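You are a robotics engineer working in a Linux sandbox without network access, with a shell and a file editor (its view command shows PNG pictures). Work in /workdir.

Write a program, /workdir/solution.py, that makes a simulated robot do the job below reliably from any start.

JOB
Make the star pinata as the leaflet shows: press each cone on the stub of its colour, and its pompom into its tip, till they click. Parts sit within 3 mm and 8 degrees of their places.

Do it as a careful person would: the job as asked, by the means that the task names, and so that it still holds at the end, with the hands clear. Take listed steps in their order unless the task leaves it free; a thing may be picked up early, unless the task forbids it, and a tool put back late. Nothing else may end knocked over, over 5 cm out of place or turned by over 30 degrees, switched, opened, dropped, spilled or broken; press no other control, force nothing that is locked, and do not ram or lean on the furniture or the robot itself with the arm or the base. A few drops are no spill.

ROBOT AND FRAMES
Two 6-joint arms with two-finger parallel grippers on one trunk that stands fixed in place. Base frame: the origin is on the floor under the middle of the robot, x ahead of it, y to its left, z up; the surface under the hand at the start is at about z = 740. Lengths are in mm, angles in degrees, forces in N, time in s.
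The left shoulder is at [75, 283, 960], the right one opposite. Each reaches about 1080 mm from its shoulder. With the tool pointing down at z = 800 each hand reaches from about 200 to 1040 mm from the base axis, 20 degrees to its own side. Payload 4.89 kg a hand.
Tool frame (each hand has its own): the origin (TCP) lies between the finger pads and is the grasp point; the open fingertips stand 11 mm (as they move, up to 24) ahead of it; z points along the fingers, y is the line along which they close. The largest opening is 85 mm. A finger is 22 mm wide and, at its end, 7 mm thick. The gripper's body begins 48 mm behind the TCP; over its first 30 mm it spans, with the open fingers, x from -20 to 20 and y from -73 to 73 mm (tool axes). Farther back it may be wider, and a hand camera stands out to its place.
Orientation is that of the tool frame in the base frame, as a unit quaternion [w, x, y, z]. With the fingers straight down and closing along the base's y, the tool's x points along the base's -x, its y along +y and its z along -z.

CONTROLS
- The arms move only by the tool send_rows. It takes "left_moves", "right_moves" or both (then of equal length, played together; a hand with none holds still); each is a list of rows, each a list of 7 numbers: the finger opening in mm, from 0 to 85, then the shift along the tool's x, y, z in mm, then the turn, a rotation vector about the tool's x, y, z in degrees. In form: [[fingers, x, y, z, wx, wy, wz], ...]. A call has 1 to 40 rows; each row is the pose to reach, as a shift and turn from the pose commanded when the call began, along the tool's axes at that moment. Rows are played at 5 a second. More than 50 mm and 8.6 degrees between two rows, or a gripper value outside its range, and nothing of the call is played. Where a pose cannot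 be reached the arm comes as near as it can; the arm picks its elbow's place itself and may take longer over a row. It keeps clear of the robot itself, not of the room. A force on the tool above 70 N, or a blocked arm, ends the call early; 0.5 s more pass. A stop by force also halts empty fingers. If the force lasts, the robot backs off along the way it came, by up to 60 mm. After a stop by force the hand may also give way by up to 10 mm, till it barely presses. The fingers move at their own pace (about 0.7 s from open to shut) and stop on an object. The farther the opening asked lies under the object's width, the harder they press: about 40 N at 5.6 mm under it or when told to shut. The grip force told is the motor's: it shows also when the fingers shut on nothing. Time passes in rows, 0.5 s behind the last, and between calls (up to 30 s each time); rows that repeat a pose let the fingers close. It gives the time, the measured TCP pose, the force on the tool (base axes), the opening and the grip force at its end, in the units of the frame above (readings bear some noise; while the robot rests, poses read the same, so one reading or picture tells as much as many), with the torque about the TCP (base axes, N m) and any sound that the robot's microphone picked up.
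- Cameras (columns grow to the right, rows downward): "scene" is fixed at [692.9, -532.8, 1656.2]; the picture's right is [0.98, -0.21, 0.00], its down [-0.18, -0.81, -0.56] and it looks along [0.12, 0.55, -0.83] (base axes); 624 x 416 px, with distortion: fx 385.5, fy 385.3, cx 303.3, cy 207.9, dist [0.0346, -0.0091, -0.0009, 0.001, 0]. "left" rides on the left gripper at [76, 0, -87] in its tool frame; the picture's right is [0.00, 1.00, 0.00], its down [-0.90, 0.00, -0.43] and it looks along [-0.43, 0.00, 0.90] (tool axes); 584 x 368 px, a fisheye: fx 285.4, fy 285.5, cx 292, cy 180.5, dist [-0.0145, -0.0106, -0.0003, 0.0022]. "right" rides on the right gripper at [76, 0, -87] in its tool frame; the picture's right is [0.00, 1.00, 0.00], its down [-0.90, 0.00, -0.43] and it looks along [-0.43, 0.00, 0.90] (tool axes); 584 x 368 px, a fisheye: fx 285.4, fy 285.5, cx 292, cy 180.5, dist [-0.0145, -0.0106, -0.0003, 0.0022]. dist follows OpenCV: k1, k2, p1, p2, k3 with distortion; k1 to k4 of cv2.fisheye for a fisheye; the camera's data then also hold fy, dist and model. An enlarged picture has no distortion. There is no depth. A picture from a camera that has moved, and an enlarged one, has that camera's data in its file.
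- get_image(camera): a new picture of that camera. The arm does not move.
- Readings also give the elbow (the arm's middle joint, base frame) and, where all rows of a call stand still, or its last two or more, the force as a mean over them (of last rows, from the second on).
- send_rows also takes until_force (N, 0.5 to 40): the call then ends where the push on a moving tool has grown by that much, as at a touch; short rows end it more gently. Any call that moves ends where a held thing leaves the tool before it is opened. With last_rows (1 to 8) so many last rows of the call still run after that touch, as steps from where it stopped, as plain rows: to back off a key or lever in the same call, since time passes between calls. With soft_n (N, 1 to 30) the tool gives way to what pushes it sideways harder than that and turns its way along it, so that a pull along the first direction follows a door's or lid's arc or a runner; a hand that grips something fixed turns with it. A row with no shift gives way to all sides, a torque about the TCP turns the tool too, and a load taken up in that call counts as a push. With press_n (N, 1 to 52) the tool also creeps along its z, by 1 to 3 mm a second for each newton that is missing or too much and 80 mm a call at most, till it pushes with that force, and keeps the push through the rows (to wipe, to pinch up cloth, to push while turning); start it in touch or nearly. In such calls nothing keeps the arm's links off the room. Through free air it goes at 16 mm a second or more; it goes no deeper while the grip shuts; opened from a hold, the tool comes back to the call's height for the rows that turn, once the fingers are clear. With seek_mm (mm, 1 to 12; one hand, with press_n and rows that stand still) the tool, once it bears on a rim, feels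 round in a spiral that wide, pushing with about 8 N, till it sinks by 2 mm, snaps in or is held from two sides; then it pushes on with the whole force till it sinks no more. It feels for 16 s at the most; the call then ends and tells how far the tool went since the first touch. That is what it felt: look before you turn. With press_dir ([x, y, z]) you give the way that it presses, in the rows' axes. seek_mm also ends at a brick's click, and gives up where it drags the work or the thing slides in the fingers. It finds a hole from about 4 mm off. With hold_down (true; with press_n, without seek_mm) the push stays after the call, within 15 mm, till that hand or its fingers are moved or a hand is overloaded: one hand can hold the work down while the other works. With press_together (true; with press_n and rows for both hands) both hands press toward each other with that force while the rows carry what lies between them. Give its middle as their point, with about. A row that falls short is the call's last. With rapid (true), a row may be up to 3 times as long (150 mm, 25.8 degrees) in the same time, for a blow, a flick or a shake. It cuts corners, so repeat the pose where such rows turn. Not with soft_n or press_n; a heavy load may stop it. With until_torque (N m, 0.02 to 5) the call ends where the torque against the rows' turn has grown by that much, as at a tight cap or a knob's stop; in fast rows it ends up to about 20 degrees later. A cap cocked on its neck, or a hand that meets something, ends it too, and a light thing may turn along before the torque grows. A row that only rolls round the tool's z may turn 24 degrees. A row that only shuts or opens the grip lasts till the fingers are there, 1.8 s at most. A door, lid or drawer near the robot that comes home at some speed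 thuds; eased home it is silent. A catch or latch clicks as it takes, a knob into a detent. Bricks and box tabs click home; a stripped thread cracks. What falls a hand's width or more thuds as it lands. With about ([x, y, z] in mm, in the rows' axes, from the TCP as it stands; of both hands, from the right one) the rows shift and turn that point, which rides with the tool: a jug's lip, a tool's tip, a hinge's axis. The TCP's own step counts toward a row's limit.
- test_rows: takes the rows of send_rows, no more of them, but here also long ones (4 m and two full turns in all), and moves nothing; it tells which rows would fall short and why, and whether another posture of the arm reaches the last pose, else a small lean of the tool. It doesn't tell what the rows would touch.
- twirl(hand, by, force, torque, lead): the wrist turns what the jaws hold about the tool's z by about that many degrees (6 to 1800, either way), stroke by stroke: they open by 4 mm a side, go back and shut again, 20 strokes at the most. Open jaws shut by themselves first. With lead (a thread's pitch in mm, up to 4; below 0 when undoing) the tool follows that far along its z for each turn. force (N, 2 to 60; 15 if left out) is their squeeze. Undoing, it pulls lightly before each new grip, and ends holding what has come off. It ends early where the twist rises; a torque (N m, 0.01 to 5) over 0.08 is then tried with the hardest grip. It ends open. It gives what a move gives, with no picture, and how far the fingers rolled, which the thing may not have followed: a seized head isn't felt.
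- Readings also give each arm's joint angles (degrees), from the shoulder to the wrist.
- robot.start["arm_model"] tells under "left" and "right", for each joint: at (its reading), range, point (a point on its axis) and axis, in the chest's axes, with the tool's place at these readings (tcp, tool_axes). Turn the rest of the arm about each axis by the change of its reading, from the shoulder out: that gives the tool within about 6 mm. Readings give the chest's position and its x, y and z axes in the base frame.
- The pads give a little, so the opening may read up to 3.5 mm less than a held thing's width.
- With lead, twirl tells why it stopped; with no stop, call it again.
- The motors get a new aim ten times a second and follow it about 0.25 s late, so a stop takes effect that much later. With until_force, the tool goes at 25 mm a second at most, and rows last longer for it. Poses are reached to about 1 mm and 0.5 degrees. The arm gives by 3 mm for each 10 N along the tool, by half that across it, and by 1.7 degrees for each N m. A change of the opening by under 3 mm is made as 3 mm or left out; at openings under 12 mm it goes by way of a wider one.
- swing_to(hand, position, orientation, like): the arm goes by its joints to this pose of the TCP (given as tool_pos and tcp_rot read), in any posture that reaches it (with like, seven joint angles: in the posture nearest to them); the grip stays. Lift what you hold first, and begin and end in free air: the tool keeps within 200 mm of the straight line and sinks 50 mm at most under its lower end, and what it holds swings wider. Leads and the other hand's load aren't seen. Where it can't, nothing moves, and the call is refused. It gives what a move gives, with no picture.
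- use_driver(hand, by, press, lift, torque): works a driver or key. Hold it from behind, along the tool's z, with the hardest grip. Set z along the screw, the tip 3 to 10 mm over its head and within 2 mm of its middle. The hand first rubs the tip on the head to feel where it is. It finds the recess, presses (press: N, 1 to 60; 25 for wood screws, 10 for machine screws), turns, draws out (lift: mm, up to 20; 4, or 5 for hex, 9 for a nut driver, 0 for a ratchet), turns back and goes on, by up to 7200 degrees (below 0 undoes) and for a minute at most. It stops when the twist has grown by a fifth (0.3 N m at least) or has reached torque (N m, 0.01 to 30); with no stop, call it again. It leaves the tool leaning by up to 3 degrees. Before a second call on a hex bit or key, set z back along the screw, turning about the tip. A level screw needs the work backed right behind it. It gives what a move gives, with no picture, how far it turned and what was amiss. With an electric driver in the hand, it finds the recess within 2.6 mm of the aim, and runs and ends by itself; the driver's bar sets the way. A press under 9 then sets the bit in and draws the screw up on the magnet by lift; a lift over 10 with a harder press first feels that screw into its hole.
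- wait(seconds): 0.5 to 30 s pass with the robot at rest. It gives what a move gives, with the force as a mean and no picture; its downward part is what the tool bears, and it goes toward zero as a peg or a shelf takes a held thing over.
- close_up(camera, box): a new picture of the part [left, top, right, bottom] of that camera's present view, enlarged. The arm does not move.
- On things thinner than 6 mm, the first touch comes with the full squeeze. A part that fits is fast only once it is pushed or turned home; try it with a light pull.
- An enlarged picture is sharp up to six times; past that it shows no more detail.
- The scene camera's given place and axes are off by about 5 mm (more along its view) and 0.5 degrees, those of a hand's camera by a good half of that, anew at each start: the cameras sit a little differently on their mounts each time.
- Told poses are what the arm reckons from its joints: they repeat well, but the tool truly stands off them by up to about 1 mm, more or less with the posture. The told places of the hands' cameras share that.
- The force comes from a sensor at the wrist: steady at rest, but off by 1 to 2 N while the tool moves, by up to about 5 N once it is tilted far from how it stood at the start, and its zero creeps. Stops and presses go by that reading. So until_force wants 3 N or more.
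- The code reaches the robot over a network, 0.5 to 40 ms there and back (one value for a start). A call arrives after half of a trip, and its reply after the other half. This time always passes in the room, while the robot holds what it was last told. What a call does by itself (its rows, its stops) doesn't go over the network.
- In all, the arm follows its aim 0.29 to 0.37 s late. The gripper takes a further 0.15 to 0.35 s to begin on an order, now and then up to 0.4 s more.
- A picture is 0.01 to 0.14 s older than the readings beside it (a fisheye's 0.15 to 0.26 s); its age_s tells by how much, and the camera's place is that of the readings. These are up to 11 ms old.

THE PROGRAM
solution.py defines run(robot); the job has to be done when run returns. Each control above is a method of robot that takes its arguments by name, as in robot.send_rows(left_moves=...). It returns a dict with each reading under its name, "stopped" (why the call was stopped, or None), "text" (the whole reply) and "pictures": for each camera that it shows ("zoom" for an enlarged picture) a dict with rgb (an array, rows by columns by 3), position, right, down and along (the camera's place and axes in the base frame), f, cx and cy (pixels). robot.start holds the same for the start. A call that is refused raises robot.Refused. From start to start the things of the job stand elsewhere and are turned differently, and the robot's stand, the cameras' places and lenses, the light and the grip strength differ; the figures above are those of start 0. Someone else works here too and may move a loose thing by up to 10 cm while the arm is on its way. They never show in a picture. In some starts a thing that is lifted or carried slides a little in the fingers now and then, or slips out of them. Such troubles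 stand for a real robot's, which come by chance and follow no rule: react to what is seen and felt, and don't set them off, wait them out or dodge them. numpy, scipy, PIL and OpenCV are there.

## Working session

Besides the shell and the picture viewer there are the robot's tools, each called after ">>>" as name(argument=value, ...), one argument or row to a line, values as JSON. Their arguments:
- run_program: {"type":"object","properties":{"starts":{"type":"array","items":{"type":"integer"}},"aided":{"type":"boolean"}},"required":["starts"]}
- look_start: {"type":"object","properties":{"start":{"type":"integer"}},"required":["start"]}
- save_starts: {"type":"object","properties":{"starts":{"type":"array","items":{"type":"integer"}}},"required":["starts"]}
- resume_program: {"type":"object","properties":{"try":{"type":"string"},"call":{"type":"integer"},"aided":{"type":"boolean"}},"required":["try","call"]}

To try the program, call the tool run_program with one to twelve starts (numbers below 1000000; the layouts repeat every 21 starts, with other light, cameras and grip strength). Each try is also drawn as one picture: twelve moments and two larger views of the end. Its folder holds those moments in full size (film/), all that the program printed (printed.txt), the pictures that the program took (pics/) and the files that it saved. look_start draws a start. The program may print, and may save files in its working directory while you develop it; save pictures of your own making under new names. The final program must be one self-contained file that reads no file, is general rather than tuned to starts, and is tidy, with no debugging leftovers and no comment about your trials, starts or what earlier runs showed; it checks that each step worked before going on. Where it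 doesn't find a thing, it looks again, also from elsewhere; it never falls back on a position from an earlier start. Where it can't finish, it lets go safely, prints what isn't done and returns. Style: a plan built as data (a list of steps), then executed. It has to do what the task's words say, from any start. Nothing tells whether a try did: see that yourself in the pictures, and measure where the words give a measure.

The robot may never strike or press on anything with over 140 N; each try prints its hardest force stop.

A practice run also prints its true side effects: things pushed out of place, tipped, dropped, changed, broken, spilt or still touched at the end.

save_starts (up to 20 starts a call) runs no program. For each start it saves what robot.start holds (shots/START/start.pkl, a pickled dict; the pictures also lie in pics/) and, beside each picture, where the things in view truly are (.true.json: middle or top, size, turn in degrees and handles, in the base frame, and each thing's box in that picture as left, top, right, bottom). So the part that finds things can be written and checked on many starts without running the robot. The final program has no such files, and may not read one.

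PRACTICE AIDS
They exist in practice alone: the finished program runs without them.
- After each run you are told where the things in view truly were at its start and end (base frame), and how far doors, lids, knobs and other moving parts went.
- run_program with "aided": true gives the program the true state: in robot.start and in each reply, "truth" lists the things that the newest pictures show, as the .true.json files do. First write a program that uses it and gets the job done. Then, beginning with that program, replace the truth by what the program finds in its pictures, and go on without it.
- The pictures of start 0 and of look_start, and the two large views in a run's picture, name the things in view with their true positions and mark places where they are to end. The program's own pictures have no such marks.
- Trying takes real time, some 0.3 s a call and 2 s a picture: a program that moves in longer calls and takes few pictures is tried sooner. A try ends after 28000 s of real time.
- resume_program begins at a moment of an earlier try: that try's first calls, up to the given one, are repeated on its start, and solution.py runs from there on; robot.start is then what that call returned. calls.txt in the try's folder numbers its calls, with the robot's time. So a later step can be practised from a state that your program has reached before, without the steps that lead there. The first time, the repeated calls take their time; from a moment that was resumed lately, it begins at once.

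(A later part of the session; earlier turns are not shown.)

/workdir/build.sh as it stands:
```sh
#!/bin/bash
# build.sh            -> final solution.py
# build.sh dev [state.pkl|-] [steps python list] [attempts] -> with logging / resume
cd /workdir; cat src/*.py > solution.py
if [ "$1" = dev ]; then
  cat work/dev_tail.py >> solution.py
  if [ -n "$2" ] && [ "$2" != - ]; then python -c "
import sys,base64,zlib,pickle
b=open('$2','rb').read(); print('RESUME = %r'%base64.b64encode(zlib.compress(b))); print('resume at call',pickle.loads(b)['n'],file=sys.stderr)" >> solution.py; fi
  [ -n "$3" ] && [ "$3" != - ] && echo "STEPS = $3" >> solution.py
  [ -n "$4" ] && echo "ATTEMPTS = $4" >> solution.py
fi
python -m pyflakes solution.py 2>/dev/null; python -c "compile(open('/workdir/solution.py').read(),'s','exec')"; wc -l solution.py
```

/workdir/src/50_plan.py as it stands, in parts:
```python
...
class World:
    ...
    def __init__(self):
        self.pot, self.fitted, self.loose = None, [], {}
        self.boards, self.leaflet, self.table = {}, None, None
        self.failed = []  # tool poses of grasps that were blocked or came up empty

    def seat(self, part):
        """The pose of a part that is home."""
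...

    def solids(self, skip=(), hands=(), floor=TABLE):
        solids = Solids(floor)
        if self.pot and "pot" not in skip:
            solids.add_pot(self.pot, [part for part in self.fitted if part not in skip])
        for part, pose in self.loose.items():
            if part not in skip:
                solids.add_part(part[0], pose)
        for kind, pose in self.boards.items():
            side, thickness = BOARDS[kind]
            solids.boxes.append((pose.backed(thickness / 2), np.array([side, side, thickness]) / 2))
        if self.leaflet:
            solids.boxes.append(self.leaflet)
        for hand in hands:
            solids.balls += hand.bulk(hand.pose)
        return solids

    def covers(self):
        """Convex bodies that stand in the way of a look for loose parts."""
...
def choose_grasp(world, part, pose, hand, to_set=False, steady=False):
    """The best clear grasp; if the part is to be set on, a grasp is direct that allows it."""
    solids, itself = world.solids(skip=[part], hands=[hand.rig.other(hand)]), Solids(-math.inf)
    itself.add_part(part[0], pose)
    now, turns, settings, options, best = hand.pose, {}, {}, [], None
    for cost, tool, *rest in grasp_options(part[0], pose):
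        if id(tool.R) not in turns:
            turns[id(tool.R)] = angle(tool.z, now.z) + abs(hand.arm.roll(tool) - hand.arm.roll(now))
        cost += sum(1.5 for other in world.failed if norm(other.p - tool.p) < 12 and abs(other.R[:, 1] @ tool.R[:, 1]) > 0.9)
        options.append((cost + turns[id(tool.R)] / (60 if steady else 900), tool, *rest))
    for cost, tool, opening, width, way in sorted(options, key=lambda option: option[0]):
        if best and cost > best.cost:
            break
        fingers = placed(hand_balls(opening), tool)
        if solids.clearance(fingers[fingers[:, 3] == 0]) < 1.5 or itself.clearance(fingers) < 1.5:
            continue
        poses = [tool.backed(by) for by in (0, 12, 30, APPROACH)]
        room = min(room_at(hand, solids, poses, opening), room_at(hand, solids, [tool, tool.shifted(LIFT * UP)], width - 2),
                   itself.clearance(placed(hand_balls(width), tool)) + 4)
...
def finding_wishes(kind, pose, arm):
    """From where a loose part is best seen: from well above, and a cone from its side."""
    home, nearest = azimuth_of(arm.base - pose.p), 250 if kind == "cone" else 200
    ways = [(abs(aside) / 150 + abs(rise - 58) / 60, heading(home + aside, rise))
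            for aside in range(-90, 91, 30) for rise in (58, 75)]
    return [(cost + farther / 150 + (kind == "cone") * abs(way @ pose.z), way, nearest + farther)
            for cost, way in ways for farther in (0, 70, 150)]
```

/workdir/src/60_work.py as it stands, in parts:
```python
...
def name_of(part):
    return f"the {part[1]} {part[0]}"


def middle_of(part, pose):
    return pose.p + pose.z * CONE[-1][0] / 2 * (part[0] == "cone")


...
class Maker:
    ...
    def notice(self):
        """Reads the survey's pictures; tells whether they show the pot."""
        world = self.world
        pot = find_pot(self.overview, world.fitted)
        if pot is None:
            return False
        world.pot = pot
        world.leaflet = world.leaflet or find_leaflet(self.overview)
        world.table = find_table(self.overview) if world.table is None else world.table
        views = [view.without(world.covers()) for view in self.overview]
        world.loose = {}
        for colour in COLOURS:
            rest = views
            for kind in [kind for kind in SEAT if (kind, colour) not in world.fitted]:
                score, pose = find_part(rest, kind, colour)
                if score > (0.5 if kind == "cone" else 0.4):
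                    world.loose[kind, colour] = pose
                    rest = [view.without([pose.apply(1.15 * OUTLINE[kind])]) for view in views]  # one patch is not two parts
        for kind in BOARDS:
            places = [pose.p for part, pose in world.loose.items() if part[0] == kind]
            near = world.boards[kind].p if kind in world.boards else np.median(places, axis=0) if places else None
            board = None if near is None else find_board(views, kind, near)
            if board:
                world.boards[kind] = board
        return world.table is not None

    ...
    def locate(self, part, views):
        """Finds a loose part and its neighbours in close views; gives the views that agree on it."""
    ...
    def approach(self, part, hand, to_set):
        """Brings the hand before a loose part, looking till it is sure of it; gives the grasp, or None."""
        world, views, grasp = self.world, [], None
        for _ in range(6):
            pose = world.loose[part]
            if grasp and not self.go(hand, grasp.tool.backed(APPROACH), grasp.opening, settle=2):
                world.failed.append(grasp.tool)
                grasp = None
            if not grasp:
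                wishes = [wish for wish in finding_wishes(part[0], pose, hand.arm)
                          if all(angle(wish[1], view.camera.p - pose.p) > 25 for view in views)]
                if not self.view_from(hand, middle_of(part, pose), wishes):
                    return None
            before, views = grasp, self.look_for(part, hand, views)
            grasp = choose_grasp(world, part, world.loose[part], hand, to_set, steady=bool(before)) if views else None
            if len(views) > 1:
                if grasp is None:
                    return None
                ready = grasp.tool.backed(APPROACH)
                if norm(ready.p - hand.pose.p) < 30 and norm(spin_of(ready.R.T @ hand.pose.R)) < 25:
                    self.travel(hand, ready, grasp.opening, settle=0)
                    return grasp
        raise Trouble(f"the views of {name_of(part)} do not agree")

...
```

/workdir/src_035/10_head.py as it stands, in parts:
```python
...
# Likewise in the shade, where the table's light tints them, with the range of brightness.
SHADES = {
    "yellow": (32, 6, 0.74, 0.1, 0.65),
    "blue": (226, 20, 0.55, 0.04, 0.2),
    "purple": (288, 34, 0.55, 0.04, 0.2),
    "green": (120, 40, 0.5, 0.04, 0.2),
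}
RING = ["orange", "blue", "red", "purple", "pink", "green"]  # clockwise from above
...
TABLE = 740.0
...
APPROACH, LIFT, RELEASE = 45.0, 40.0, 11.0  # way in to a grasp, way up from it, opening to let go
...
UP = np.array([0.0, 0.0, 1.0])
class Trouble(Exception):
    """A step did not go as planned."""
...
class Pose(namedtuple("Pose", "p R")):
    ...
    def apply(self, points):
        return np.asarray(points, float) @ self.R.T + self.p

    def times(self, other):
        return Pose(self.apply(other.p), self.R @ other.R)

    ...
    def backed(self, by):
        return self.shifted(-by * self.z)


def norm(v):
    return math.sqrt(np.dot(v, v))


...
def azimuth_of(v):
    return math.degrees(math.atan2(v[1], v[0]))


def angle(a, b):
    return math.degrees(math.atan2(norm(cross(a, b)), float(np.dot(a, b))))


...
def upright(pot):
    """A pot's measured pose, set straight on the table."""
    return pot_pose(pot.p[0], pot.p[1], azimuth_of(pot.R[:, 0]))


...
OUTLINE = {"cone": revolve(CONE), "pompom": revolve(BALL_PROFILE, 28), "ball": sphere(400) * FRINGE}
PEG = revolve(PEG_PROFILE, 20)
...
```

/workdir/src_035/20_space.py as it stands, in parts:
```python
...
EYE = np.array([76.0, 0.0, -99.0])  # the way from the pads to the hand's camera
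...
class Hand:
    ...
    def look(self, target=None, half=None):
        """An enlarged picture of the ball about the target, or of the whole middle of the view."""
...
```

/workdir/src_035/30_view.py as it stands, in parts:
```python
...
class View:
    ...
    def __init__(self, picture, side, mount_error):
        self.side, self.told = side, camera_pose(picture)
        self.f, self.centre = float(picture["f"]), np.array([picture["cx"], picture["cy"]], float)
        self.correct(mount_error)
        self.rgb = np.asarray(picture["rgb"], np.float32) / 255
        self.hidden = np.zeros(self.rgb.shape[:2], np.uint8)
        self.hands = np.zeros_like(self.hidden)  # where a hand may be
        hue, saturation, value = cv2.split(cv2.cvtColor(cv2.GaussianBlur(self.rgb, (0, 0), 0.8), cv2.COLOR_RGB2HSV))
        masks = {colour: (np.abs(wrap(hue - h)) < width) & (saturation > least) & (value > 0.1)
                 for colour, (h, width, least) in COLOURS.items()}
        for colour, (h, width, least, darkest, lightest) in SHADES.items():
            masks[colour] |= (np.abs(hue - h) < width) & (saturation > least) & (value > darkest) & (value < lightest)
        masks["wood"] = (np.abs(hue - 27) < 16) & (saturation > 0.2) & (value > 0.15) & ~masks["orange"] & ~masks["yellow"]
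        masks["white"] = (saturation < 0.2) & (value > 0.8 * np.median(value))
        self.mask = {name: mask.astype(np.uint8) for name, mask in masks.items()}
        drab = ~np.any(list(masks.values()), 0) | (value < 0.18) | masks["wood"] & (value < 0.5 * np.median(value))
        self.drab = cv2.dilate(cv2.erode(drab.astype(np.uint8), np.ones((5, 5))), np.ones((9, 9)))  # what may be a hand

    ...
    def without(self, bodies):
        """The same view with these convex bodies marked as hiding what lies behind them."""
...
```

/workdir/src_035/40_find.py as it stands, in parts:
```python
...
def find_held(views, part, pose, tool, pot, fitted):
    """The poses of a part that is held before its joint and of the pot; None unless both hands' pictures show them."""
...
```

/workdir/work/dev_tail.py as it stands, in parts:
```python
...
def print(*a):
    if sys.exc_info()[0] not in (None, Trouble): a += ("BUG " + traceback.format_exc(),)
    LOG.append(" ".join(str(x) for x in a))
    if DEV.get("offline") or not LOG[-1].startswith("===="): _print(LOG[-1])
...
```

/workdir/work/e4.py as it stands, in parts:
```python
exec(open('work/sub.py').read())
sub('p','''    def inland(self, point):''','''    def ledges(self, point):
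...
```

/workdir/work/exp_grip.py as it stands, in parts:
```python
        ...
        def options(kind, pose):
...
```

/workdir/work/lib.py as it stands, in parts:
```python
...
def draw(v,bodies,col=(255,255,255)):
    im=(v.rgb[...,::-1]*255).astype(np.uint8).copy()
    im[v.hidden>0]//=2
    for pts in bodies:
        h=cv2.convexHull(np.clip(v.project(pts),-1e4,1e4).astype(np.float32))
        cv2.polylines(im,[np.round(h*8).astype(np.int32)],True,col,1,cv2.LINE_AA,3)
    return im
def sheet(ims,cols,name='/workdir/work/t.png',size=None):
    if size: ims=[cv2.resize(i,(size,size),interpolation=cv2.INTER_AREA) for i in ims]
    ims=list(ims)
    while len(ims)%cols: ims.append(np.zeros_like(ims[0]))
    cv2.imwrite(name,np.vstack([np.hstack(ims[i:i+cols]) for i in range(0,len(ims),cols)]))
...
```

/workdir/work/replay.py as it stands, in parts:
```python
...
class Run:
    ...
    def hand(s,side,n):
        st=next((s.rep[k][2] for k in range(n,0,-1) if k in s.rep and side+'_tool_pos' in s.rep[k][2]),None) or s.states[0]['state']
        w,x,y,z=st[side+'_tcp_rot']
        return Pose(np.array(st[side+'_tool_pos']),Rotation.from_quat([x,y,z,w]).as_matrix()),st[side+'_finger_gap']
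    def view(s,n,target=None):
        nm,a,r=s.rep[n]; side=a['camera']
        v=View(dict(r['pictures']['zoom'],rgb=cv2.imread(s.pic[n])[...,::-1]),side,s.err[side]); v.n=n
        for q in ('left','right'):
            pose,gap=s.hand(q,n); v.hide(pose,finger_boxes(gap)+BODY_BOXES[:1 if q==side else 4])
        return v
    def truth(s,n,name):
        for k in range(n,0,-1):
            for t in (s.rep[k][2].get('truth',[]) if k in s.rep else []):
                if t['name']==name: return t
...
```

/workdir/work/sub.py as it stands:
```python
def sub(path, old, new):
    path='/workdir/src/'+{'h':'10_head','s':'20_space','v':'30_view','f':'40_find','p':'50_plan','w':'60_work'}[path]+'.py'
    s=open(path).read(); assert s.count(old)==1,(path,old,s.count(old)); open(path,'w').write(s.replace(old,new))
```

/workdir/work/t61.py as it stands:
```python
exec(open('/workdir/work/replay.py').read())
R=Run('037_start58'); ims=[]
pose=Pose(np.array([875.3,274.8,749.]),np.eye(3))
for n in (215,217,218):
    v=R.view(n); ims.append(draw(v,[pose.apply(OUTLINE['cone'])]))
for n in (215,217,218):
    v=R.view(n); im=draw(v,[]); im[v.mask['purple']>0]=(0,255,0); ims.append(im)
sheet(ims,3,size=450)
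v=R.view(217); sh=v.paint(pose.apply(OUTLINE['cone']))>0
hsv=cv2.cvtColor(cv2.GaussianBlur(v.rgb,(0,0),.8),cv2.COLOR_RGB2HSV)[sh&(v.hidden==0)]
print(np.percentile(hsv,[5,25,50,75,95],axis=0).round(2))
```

```bash
cd /workdir && cp -r src src_037 && python - <<'EOF'
exec(open('work/sub.py').read())
sub('h','''SHADES = {
    "yellow": (32, 6, 0.74, 0.1, 0.65),
    "blue": (226, 20, 0.55, 0.04, 0.2),
    "purple": (288, 34, 0.55, 0.04, 0.2),
    "green": (120, 40, 0.5, 0.04, 0.2),
}''','''SHADES = [
    ("yellow", 32, 6, 0.74, 0.1, 0.65),
    ("blue", 230, 20, 0.3, 0.12, 0.7),
    ("blue", 226, 20, 0.55, 0.04, 0.2),
    ("purple", 298, 24, 0.4, 0.1, 0.5),
    ("purple", 288, 34, 0.55, 0.04, 0.2),
    ("pink", 345, 7, 0.55, 0.1, 0.55),
    ("green", 120, 40, 0.5, 0.04, 0.2),
]''')
sub('v','for colour, (h, width, least, darkest, lightest) in SHADES.items():','for colour, h, width, least, darkest, lightest in SHADES:')
sub('p','''        self.failed = []  # tool poses of grasps that were blocked or came up empty
''','''        self.failed = []  # tool poses of grasps that were blocked or came up empty
        self.blind = []  # places of parts, each with a direction from which the part could not be made out
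''')
sub('p','''    def solids(self, skip=(), hands=(), floor=TABLE):''','''    def blindness(self, point, way):
        """The cost of looking at a part once more from a direction that has not shown it."""
        return sum(1.5 for place, other in self.blind if norm(place - point) < 15 and angle(way, other) < 20)

    def solids(self, skip=(), hands=(), floor=TABLE):''')
sub('p','''        options.append((cost + turns[id(tool.R)] / (60 if steady else 900), tool, *rest))
''','''        cost += world.blindness(pose.p, tool.backed(APPROACH).apply(EYE) - pose.p) if world.blind else 0
        options.append((cost + turns[id(tool.R)] / (60 if steady else 900), tool, *rest))
''')
sub('w','''        world = self.world
        close = hand.look(middle_of(part, world.loose[part]), 85 if part[0] == "cone" else 50)
        views = self.locate(part, views[-2:] + [close.without(world.covers())])
        if not views and not self.locate(part, [hand.look().without(world.covers())]):
            raise Trouble(f"{name_of(part)} is not where it was")
        return views
''','''        world, pose = self.world, self.world.loose[part]
        close = hand.look(middle_of(part, pose), 85 if part[0] == "cone" else 50)
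        views = self.locate(part, views[-2:] + [close.without(world.covers())])
        if not views:
            world.blind.append((pose.p, close.camera.p - pose.p))
            if not self.locate(part, [hand.look().without(world.covers())]):
                raise Trouble(f"{name_of(part)} is not where it was")
        return views
''')
sub('w','''                wishes = [wish for wish in finding_wishes(part[0], pose, hand.arm)
                          if all(angle(wish[1], view.camera.p - pose.p) > 25 for view in views)]
''','''                wishes = [(cost + world.blindness(pose.p, way), way, distance)
                          for cost, way, distance in finding_wishes(part[0], pose, hand.arm)
                          if all(angle(way, view.camera.p - pose.p) > 25 for view in views)]
''')
EOF
./build.sh; cat work/replay.py; python work/t61.py; ls work/*.png | tail -3
```

```text
2182 solution.py
exec(open('/workdir/work/lib.py').read())
import os
def unplain(x):
    if isinstance(x, tuple) and len(x) == 3 and isinstance(x[0], str) and x[0] == "__pose": return Pose(x[1], x[2])
    if isinstance(x, dict): return {k: unplain(v) for k, v in x.items()}
    if type(x) in (list, tuple): return type(x)(unplain(v) for v in x)
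    return x
class Run:
    def __init__(s,name):
        s.dir=f'/workdir/runs/{name}'
        s.rep={n:(nm,a,r) for n,nm,a,r in pickle.load(open(s.dir+'/replies.pkl','rb'))}
        s.pic=dict(zip([n for n in sorted(s.rep) if s.rep[n][0]=='close_up'][::-1],sorted(glob.glob(s.dir+'/pics/*_zoom.png'),key=lambda f:int(os.path.basename(f).split('_')[0]))[::-1]))
        s.states=[unplain(pickle.load(open(f,'rb'))) for f in sorted(glob.glob(s.dir+'/state_*.pkl'))]
        s.err={k:h['mount_error'] for k,h in s.states[-1]['hands'].items()}
        s.notes=unplain(pickle.load(open(s.dir+'/notes.pkl','rb'))) if os.path.exists(s.dir+'/notes.pkl') else []
    def hand(s,side,n):
        st=next((s.rep[k][2] for k in range(n,0,-1) if k in s.rep and side+'_tool_pos' in s.rep[k][2]),None) or s.states[0]['state']
        w,x,y,z=st[side+'_tcp_rot']
        return Pose(np.array(st[side+'_tool_pos']),Rotation.from_quat([x,y,z,w]).as_matrix()),st[side+'_finger_gap']
    def view(s,n,target=None):
        nm,a,r=s.rep[n]; side=a['camera']
        v=View(dict(r['pictures']['zoom'],rgb=cv2.imread(s.pic[n])[...,::-1]),side,s.err[side]); v.n=n
        for q in ('left','right'):
            pose,gap=s.hand(q,n); v.hide(pose,finger_boxes(gap)+BODY_BOXES[:1 if q==side else 4])
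        return v
    def truth(s,n,name):
        for k in range(n,0,-1):
            for t in (s.rep[k][2].get('truth',[]) if k in s.rep else []):
                if t['name']==name: return t
    def state(s,n): return [x for x in s.states if x['n']<n][-1]
def show_edges(v,pieces,reach=1.2):
    im=draw(v,[p.points for p in pieces if not p.seam])
    for i in range(len(pieces)):
        h=v.edges(pieces,i,reach)
        if h:
            for e in h[4]: cv2.circle(im,tuple(np.round(e).astype(int)),2,(0,0,255),-1)
    return im

def offline(R,n):
    """A Maker with the state of the step that holds call n and the hands as at call n."""
    snap=copy.deepcopy(R.state(n)); state=dict(snap['state'])
    for k in sorted(R.rep):
        if snap['n']<k<=n: state.update({q:v for q,v in R.rep[k][2].items() if q not in('pictures','truth','text')})
    for h in snap['hands'].values(): h['lens']['rgb']=np.zeros(h['lens']['rgb'],np.uint8)
    class P:
        start=dict(snap['state'],pictures={s:h['lens'] for s,h in snap['hands'].items()}); Refused=RuntimeError
    m=Maker(P()); vars(m.world).update(snap['world']); vars(m).update(snap['maker'])
    for side,h in snap['hands'].items(): vars(m.rig.hands[side]).update(h)
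    m.rig.state.update(state)
    t=R.truth(n,'papered pinata pot')
    if t: m.world.pot=pot_pose(t['centre'][0],t['centre'][1],t['yaw']+120)
    return m
[[ 22.7    0.25   0.22]
 [281.35   0.49   0.24]
 [298.57   0.54   0.28]
 [304.14   0.57   0.39]
 [319.18   0.63   0.55]]
work/m_scene_2.png
work/t.png
work/t2.png
```

View /workdir/work/t.png

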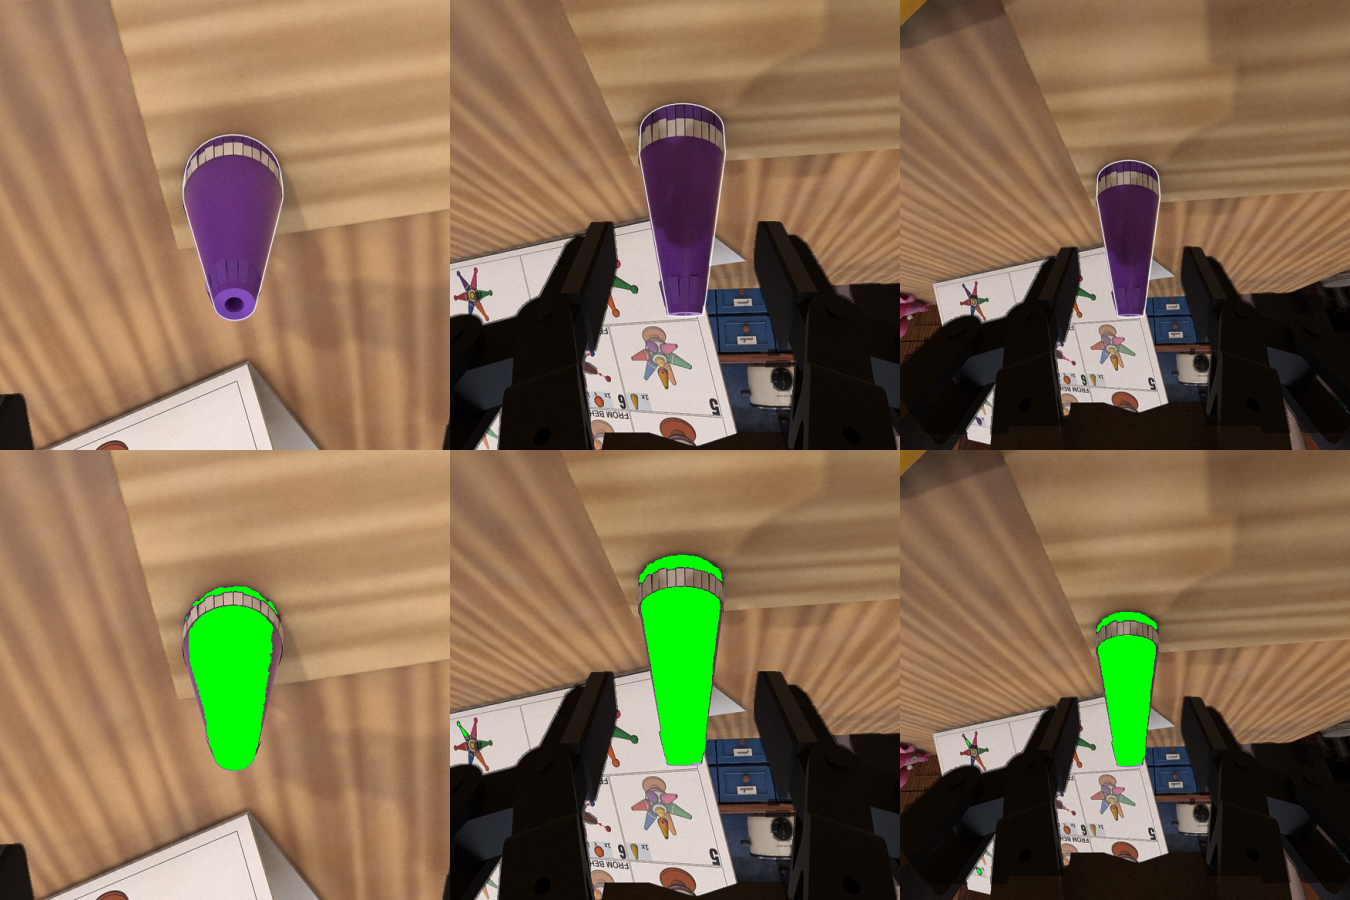

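```bash
cd /workdir && cat work/lib.py | head -60; sed -n 1236,1275p runs/037_start65/log.txt | cut -c1-260; cat work/t56.py
```

```text
import pickle,sys,time,glob
_src=''.join(open(f).read() for f in sorted(glob.glob('/workdir/src/*.py')))
exec(compile(_src,'solution','exec'))
D=pickle.load(open('/workdir/runs/011_start0/data.pkl','rb'))
ERR={'left':np.zeros(6),'right':np.zeros(6)}
def mk(s):
    v=View(s['pic'],s['side'],ERR[s['side']])
    for side,(pose,gap) in s['poses'].items():
        v.hide(Pose(*pose),finger_boxes(gap)+BODY_BOXES[:1 if side==s['side'] else 4])
    return v
def draw(v,bodies,col=(255,255,255)):
    im=(v.rgb[...,::-1]*255).astype(np.uint8).copy()
    im[v.hidden>0]//=2
    for pts in bodies:
        h=cv2.convexHull(np.clip(v.project(pts),-1e4,1e4).astype(np.float32))
        cv2.polylines(im,[np.round(h*8).astype(np.int32)],True,col,1,cv2.LINE_AA,3)
    return im
def sheet(ims,cols,name='/workdir/work/t.png',size=None):
    if size: ims=[cv2.resize(i,(size,size),interpolation=cv2.INTER_AREA) for i in ims]
    ims=list(ims)
    while len(ims)%cols: ims.append(np.zeros_like(ims[0]))
    cv2.imwrite(name,np.vstack([np.hstack(ims[i:i+cols]) for i in range(0,len(ims),cols)]))
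np.set_printoptions(precision=2,suppress=True,linewidth=170)
import json
def truth(s):
    T={}
    for c in ['scene','left','right']:
        for t in json.load(open(f'/workdir/shots/{s}/pics/000_{c}.true.json'))['things']: T[t['name']]=t
    return T
def start_views(s):
    st=pickle.load(open(f'/workdir/shots/{s}/start.pkl','rb')); out=[]
    for side in ('left','right'):
        p=st['pictures'][side]; f=330.; W,H=1100,700; c=(W/2,H/2-60)
        K=np.array([[p['f'],0,p['cx']],[0,p['fy'],p['cy']],[0,0,1]])
        # a virtual camera that looks 15 degrees further ahead
        Rv=spin([-14,0,0]); cam=camera_pose(p); 
        m1,m2=cv2.fisheye.initUndistortRectifyMap(K,np.array(p['dist'],float),Rv.T,np.array([[f,0,c[0]],[0,f,c[1]],[0,0,1]]),(W,H),cv2.CV_32FC1)
        R=cam.R@Rv
        v=View(dict(rgb=cv2.remap(p['rgb'],m1,m2,cv2.INTER_CUBIC),position=p['position'],right=R[:,0],down=R[:,1],along=R[:,2],f=f,cx=c[0],cy=c[1]),side,np.zeros(6))
        v.hidden[cv2.remap(np.ones(p['rgb'].shape[:2],np.uint8),m1,m2,cv2.INTER_NEAREST)==0]=1
        w,x,y,z=st[side+'_tcp_rot']
        v.hide(Pose(np.array(st[side+'_tool_pos']),Rotation.from_quat([x,y,z,w]).as_matrix()),finger_boxes(85)+BODY_BOXES[:1])
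        out.append(v)
    return out
  #680 t1464 R 4 rows  -> [ 742.5   34.8 1026.2] F[2.5 0.2 0.8] gap 25.6/37 of 17.0
  watch right <[ 742.3   35.4 1005.6] z az 59.1 tilt 136.4 x az -119.8>
    #681 t1468 L 13 rows  -> [ 790.2  187.9 1041.5] F[-1.6  1.7 -0.7] gap 80.8/0 of 80.0
  #682 close_up right
  #683 close_up left
    like (0.90, 0.87) taker (0.80, 0.86)
  = measure seat [-0.4  1.8 20.4] lean 12.6 peg [ 4.8  4.5 -6.2] moved [ 0.7 -0.2 -0.7] 13.0 | yellow pompom mid [ 747.7   45.4 1005.8] az 46 tilt 13 [truth #683 [ 748.   44. 1007.] tilt 14 yaw -118.0] | pot [747.6  48.3 830.2] yaw 79.1 [truth #683 [748.  48. 
  #684 t1470 R 4 rows  -> [ 739.6   34.4 1022.5] F[3.1 0.6 0.8] gap 25.6/37 of 17.0
  #685 close_up right
  #686 close_up left
    like (0.91, 0.85) taker (0.84, 0.84)
  = measure seat [-0.6 -1.2 19.9] lean 4.2 peg [ 0.8  0.2 -7.2] moved [1.1 1.5 0.4] 4.1 | yellow pompom mid [ 748.2   49.1 1005.6] az 62 tilt 4 [truth #686 [ 747.   47. 1006.] tilt 2 yaw -119.0] | pot [748.1  47.9 830.5] yaw 79.0 [truth #686 [748.  48. 812.] t
  #687 t1473 R 3 rows  -> [ 739.    32.3 1020.8] F[2.7 1.5 0.5] gap 25.6/36 of 17.0
  watch right <[ 739.1   32.4 1001.3] z az 57.5 tilt 119.9 x az -115.6>
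    #688 t1480 L 29 rows  -> [ 612.9   92.9 1048.4] F[ 0.   1.  -0.8] gap 80.8/0 of 80.0
  #689 close_up right
  #690 close_up left
    like (0.87, None) taker (0.87, 0.79)
  = measure seat [ 1.8  1.2 19.3] lean 15.6 peg [-4.3 -2.9 -6.9] moved [-2.1 -2.6 -0.2] 15.7 | yellow pompom mid [ 747.2   47.1 1005.3] az -128 tilt 16 [truth #690 [ 747.   46. 1006.] tilt 3 yaw -119.0] | pot [748.1  46.5 830.6] yaw 79.2 [truth #690 [748.  48.
  #691 t1483 R 7 rows  -> [ 742.4   36.7 1025.3] F[1.9 0.6 0.4] gap 25.6/36 of 17.0
  #692 close_up right
  #693 close_up left
    like (0.91, None) taker (0.80, 0.79)
  = measure seat [-0.1  0.5 19.9] lean 10.7 peg [ 4.2  3.3 -6.8] moved [ 0.4 -0.1 -0.5] 10.4 | yellow pompom mid [ 747.3   46.4 1005.4] az 53 tilt 11 [truth #693 [ 748.   47. 1007.] tilt 13 yaw -118.0] | pot [748.5  47.8 830.3] yaw 79.1 [truth #693 [748.  48. 
  #694 t1486 R 4 rows  -> [ 741.1   35.6 1023.3] F[2.9 1.  1.4] gap 25.6/36 of 17.0
  #695 close_up right
  #696 close_up left
    like (0.88, None) taker (0.84, 0.79)
  = measure seat [-1.3 -0.7 20. ] lean 9.2 peg [-4.4 -3.8 -6.9] moved [ 0.8  0.7 -0.3] 8.8 | yellow pompom mid [ 749.4   49.9 1005.7] az -117 tilt 9 [truth #696 [ 748.   48. 1007.] tilt 2 yaw -118.0] | pot [748.7  47.6 830.5] yaw 79.1 [truth #696 [748.  48. 81
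fit pompom yellow: the yellow pompom does not line up
recover
  #697 t1491 L 15 rows  -> [ 498.6  399.7 1099.6] F[ 0.1 -0.6  0.2] gap 80.8/0 of 80.0
  put_down right right
    #698 t1497 R 26 rows  -> [ 742.7 -425.8  796.4] F[-0.3  0.1  1.6] gap 25.6/36 of 17.0
    #699 t1500 R 10 rows {'until_force': 4} -> [ 743.2 -425.7  769.9] F[-0.6  0.4  2.2] gap 25.6/37 of 17.0 stopped in row 10 (right hand): the force on the tool changed by as much as was asked; the commanded pose now lies on the row's line, as far along as 
    #700 t1502 R 2 rows  -> [ 743.2 -425.7  769.9] F[-0.9  0.2  1.6] gap 37.9/0 of 37.6
    #701 t1504 R 6 rows  -> [ 750.1 -439.1  812.1] F[-0.4  1.   0.1] gap 37.9/0 of 37.6
  #702 t1507 R 12 rows  -> [ 501.  -400.8 1101.2] F[-0.1  0.3 -0.1] gap 37.9/0 of 37.6
  survey
    #703 t1510 L 13 rows  -> [ 730.   129.6 1149.6] F[ 0.2  0.4 -0.7] gap 85.3/0 of 85.0
exec(open('/workdir/work/replay.py').read())
import re
for name in sys.argv[1:]:
    R=Run(name); L=open(R.dir+'/log.txt').read().split('\n'); hist=[]
    for l in L:
        m=re.match(r'\s*#(\d+) close_up',l)
        if m: hist.append(int(m[1]))
        m=re.match(r'\s*= locate (\d)/(\d) views (\w+) pompom mid \[\s*(\S+)\s+(\S+)\s+(\S+?)\s*\]',l)
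        if m and int(m[1])==int(m[2])>0:
            ns=hist[-int(m[1]):]; col=m[3]; t=R.truth(ns[-1],col+' pompom')
            b=R.state(ns[-1])['world']['boards'].get('pompom')
            if t['centre'][2]>762 or not b or np.abs(b.inverse().apply(t['centre'])[:2]).max()>140: continue
            vs=[R.view(n) for n in ns]
            sc,pose=find_part(vs,'pompom',col,prior=Pose(np.array([float(x) for x in m.groups()[3:]]),np.eye(3)))
            if pose is None: continue
            out=[]
            for half in (None,95,97):
                top=[b.apply(list(itertools.product((-half,half),(-half,half),[0])))] if half else []
                p=resting_pompom([v.without(top) for v in vs],col,pose.p,TABLE)
                out+=[norm(p.p-6.1*p.z-t['centre']),angle(p.z,UP)-t['tilt'],0]
            print(name,ns[-1],len(ns),col,t['tilt'],*['%.1f'%x for x in out],flush=True)
```

```bash
cd /workdir && cat work/t54.py; cat > work/t62.py <<'EOF'
exec(open('/workdir/work/replay.py').read())
R=Run(sys.argv[1]); ims=[]
for n in map(int,sys.argv[2:]):
    note=[x for k,m,x in R.notes if k=='measure' and m==n][0]
    views=[R.view(n),R.view(n+1)]
    part,load=note['load']; tool=R.hand(views[0].side,n)[0]
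    poses=find_held(views,part,tool.times(load),tool,upright(note['pot']),note['fitted'])
    t=R.truth(n+1,part[1]+' pompom')
    print(n,angle(poses[0].z,UP),azimuth_of(poses[0].z),t['tilt'],poses[0].p)
    for v in views:
        ims.append(draw(v,[poses[0].apply(OUTLINE['pompom']),poses[0].apply(PEG)]))
sheet(ims,4,size=480)
EOF
python work/t62.py 037_start65 685 689 692 695
```

```text
exec(open('/workdir/work/replay.py').read())
import re
old_axis=find_axis
def new_axis(views, centre, colour, plausible):
    lines = np.vstack([fringe_lines(view, centre, colour) for view in views])
    def rated(axes):
        return fringe_score(axes, lines) + plausible(axes) + sum(peg_score(view, centre, colour, axes) for view in views)
    coarse = DIRECTIONS[::2]
    rating, seeds = fringe_score(coarse, lines[::2]) + plausible(coarse), [coarse[np.argmax(rated(coarse))]]
    for _ in range(3):
        seeds.append(coarse[np.argmax(rating)])
        rating[coarse @ seeds[-1] > 0.93] = -np.inf
    if MODE==2: seeds=seeds[1:]+[-s for s in seeds[1:]]
    grid = np.array([unit([x, y, 1]) for x, y in itertools.product(np.tan(np.radians(np.arange(-14, 14.1, 1.4))), repeat=2)])
    axes = np.vstack([grid @ frame(seed).T for seed in seeds])
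    return axes[np.argmax(rated(axes))]
for name in sys.argv[1:]:
    R=Run(name); L=open(R.dir+'/log.txt').read().split('\n'); hist=[]
    for l in L:
        m=re.match(r'\s*#(\d+) close_up',l)
        if m: hist.append(int(m[1]))
        m=re.match(r'\s*= locate (\d)/(\d) views (\w+) pompom mid \[\s*(\S+)\s+(\S+)\s+(\S+?)\s*\]',l)
        if m and int(m[1])==int(m[2])>0:
            ns=hist[-int(m[1]):]; col=m[3]; t=R.truth(ns[-1],col+' pompom'); vs=[R.view(n) for n in ns]
            sc,pose=find_part(vs,'pompom',col,prior=Pose(np.array([float(x) for x in m.groups()[3:]]),np.eye(3)))
            if pose is None: continue
            ground=TABLE+22*(t['centre'][2]>762); out=[]
            for MODE,find_axis in enumerate((old_axis,new_axis,new_axis)):
                t0=time.time(); p=resting_pompom(vs,col,pose.p,ground)
                out+=[norm(p.p-6.1*p.z-t['centre']),angle(p.z,UP)-t['tilt'],time.time()-t0]
            print(name,ns[-1],len(ns),col,t['tilt'],*['%.1f'%x for x in out],flush=True)
685 4.211695106047487 63.21863155258583 2 [ 748.43   49.58 1012.55]
689 15.515335143804846 -128.02249476550097 3 [ 746.05   45.57 1012.06]
692 10.643235217770659 52.82956149880215 13 [ 748.11   47.45 1012.28]
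695 10.622408357717967 -130.4453960181549 2 [ 747.84   48.67 1012.9 ]
```

View /workdir/work/t.png

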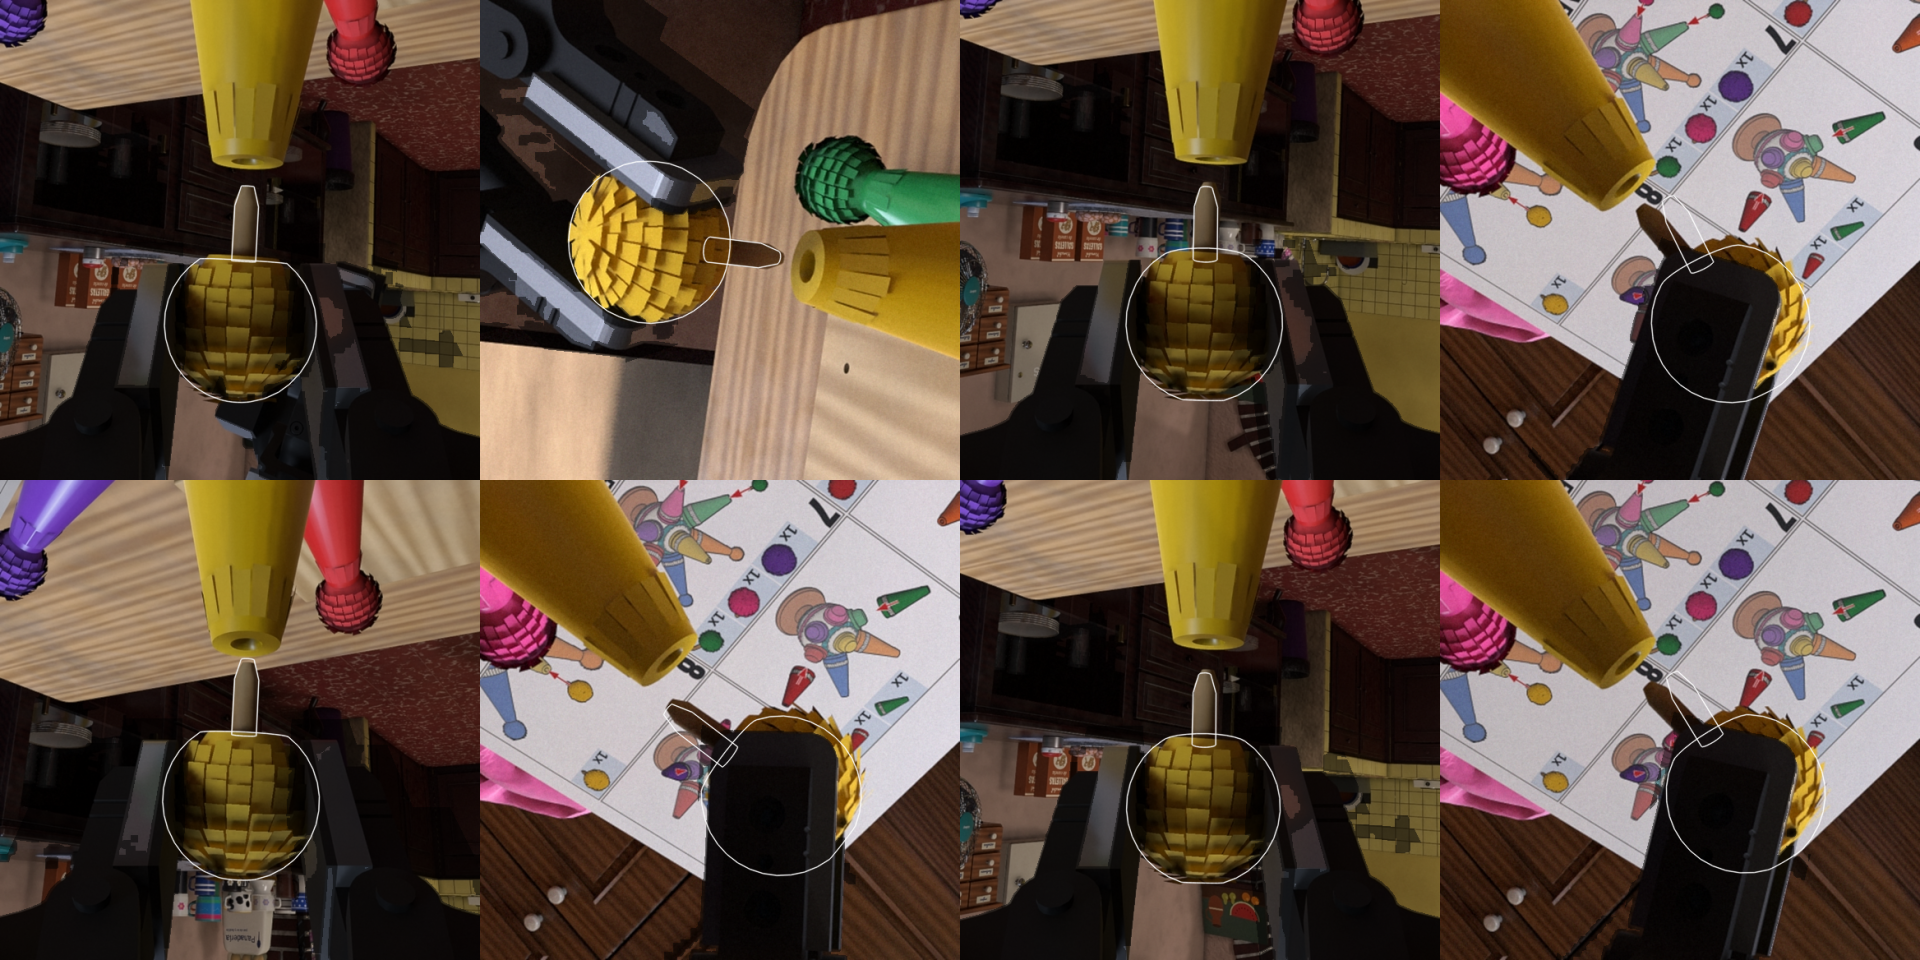

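```bash
cd /workdir && cat > work/t63.py <<'EOF'
exec(open('/workdir/work/replay.py').read())
ims=[]
for a in sys.argv[1:]:
    name,n=a.split(':'); R=Run(name); n=int(n)
    for k in (n,n+1):
        v=R.view(k); im=draw(v,[]); im[v.mask['yellow']>0]=(0,255,0); ims.append(im)
sheet(ims,4,size=480)
EOF
grep -n "= measure" runs/037_start68/log.txt | grep yellow | grep pompom | cut -c1-230; python work/t63.py 037_start65:689 037_start65:695 037_start65:692 037_start65:682; ls work/t*.py | tr '\n' ' '; grep -n "held\|find_held" -l work/*.py
```

```text
1026:  = measure seat [-2.7  2.1 27.9] lean 4.7 peg [-1.8  4.2  0.8] moved [-0.   1.5  0.1] 5.2 | yellow pompom mid [ 752.2  -33.4 1013.2] az 88 tilt 5 [truth #564 [ 752.  -35. 1014.] tilt 7 yaw -102.0] | pot [749.4 -33.2 830.2] y
1031:  = measure seat [-0.5 -1.7 20.5] lean 14.3 peg [-5.4 -6.2 -5.9] moved [-0.9  0.1  0.9] 14.7 | yellow pompom mid [ 749.1  -29.8 1006.2] az -121 tilt 14 [truth #567 [ 749.  -33. 1006.] tilt 2 yaw -102.0] | pot [750.2 -33.6 830
1036:  = measure seat [ 0.4 -0.2 18.3] lean 15.9 peg [ 5.8  5.  -7.8] moved [ 0.3 -1.3 -1. ] 15.6 | yellow pompom mid [ 747.1  -35.8 1004.4] az 63 tilt 16 [truth #570 [ 748.  -36. 1006.] tilt 16 yaw -101.0] | pot [748.8 -33.7 830.
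1043:  = measure seat [ 0.9  2.2 21.2] lean 2.6 peg [-0.1  1.5 -6. ] moved [0.2 0.7 0.4] 2.0 | yellow pompom mid [ 749.5  -33.7 1006.6] az -132 tilt 2 [truth #574 [ 749.  -35. 1007.] tilt 1 yaw -101.0] | pot [749.3 -33.1 830.3] ya
1048:  = measure seat [-2.1 -4.1 20.5] lean 9.5 peg [-5.4 -7.1 -6.3] moved [1.1 4.7 1. ] 9.7 | yellow pompom mid [ 750.6  -25.8 1006. ] az -118 tilt 9 [truth #577 [ 749.  -32. 1006.] tilt 3 yaw -101.0] | pot [749.2 -32.2 830.4] ya
1055:  = measure seat [ 2.6  2.4 20.2] lean 10.8 peg [ 6.3  5.9 -6.6] moved [-1.7 -5.5 -0.2] 10.4 | yellow pompom mid [ 746.6  -37.8 1005.7] az 61 tilt 11 [truth #581 [ 747.  -38. 1007.] tilt 13 yaw -101.0] | pot [748.4 -32.7 830.
1060:  = measure seat [-1.6  0.3 19.6] lean 1.0 peg [-1.1  0.3 -7.6] moved [ 0.3 -0.1 -0.3] 0.6 | yellow pompom mid [ 750.1  -33.4 1005. ] az 9 tilt 1 [truth #584 [ 750.  -34. 1006.] tilt 2 yaw -101.0] | pot [749.4 -33.2 830.3] ya
1065:  = measure seat [ 0.1  0.1 19.9] lean 0.7 peg [ 0.4 -0.  -7.3] moved [0.3 0.  0.1] 0.7 | yellow pompom mid [ 748.4  -33.5 1005.4] az -51 tilt 1 [truth #587 [ 749.  -34. 1007.] tilt 2 yaw -101.0] | pot [749.3 -32.5 830.4] yaw
1111:  = measure seat [ 3.5  1.5 29.6] lean 32.2 peg [-11.    0.9   6.5] moved [-0.7 -1.1  1.5] 32.1 | yellow pompom mid [ 749.1  -34.3 1016.1] az -160 tilt 32 [truth #613 [ 749.  -37. 1016.] tilt 22 yaw -107.0] | pot [749.2 -34.6
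1158:  = measure seat [-0.2  4.9 31.1] lean 33.1 peg [-14.2   9.7   8.3] moved [-1.9 -2.4  0.7] 33.7 | yellow pompom mid [ 753.6  -37.4 1016.4] az 179 tilt 33 [truth #640 [ 754.  -39. 1017.] tilt 26 yaw -112.0] | pot [748.7 -34.7 
1206:  = measure seat [ 0.7  1.2 28.6] lean 4.8 peg [-0.4  3.2  1.5] moved [0.1 0.1 1. ] 5.3 | yellow pompom mid [ 749.   -34.3 1014.3] az 136 tilt 5 [truth #668 [ 749.  -35. 1015.] tilt 6 yaw -125.0] | pot [749.5 -34.3 830.5] yaw
1211:  = measure seat [ 0.5 -0.6 19.8] lean 17.4 peg [-5.4 -6.2 -6.2] moved [-1.1 -0.6 -0.3] 17.3 | yellow pompom mid [ 748.9  -31.2 1005.5] az -118 tilt 17 [truth #671 [ 749.  -33. 1006.] tilt 1 yaw -125.0] | pot [749.  -35.3 830
1216:  = measure seat [-0.2  0.8 20.7] lean 16.1 peg [ 5.1  6.2 -5.4] moved [0.7 1.5 0. ] 16.1 | yellow pompom mid [ 748.4  -34.2 1006.3] az 66 tilt 17 [truth #674 [ 749.  -35. 1007.] tilt 18 yaw -125.0] | pot [749.  -33.6 830.2] 
1223:  = measure seat [ 0.5 -1.1 19.3] lean 2.0 peg [ 0.8 -0.2 -7.9] moved [-0.1 -0.7 -0. ] 1.7 | yellow pompom mid [ 748.1  -32.1 1004.9] az 88 tilt 2 [truth #678 [ 749.  -33. 1005.] tilt 2 yaw -124.0] | pot [748.5 -34.1 830.6] y
work/t1.py work/t10.py work/t11.py work/t12.py work/t13.py work/t14.py work/t15.py work/t16.py work/t17.py work/t18.py work/t19.py work/t2.py work/t20.py work/t21.py work/t22.py work/t23.py work/t24.py work/t25.py work/t26.py work/t27.py work/t28.py work/t29.py work/t3.py work/t30.py work/t31.py work/t32.py work/t33.py work/t34.py work/t35.py work/t36.py work/t37.py work/t38.py work/t39.py work/t4.py work/t40.py work/t41.py work/t42.py work/t43.py work/t44.py work/t45.py work/t46.py work/t47.py work/t48.py work/t49.py work/t5.py work/t50.py work/t51.py work/t52.py work/t53.py work/t54.py work/t55.py work/t56.py work/t6.py work/t60.py work/t61.py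 work/t62.py work/t63.py work/t7.py work/t8.py work/t9.py work/testkin.py work/tile.py work/try_h.py work/colours.py
work/e5.py
work/edit3.py
work/edit4.py
work/edit6.py
work/final_035.py
work/t17.py
work/t18.py
work/t20.py
work/t21.py
work/t30.py
work/t31.py
work/t32.py
work/t33.py
work/t34.py
work/t39.py
work/t40.py
work/t47.py
work/t48.py
work/t49.py
work/t62.py
work/try_h.py
```

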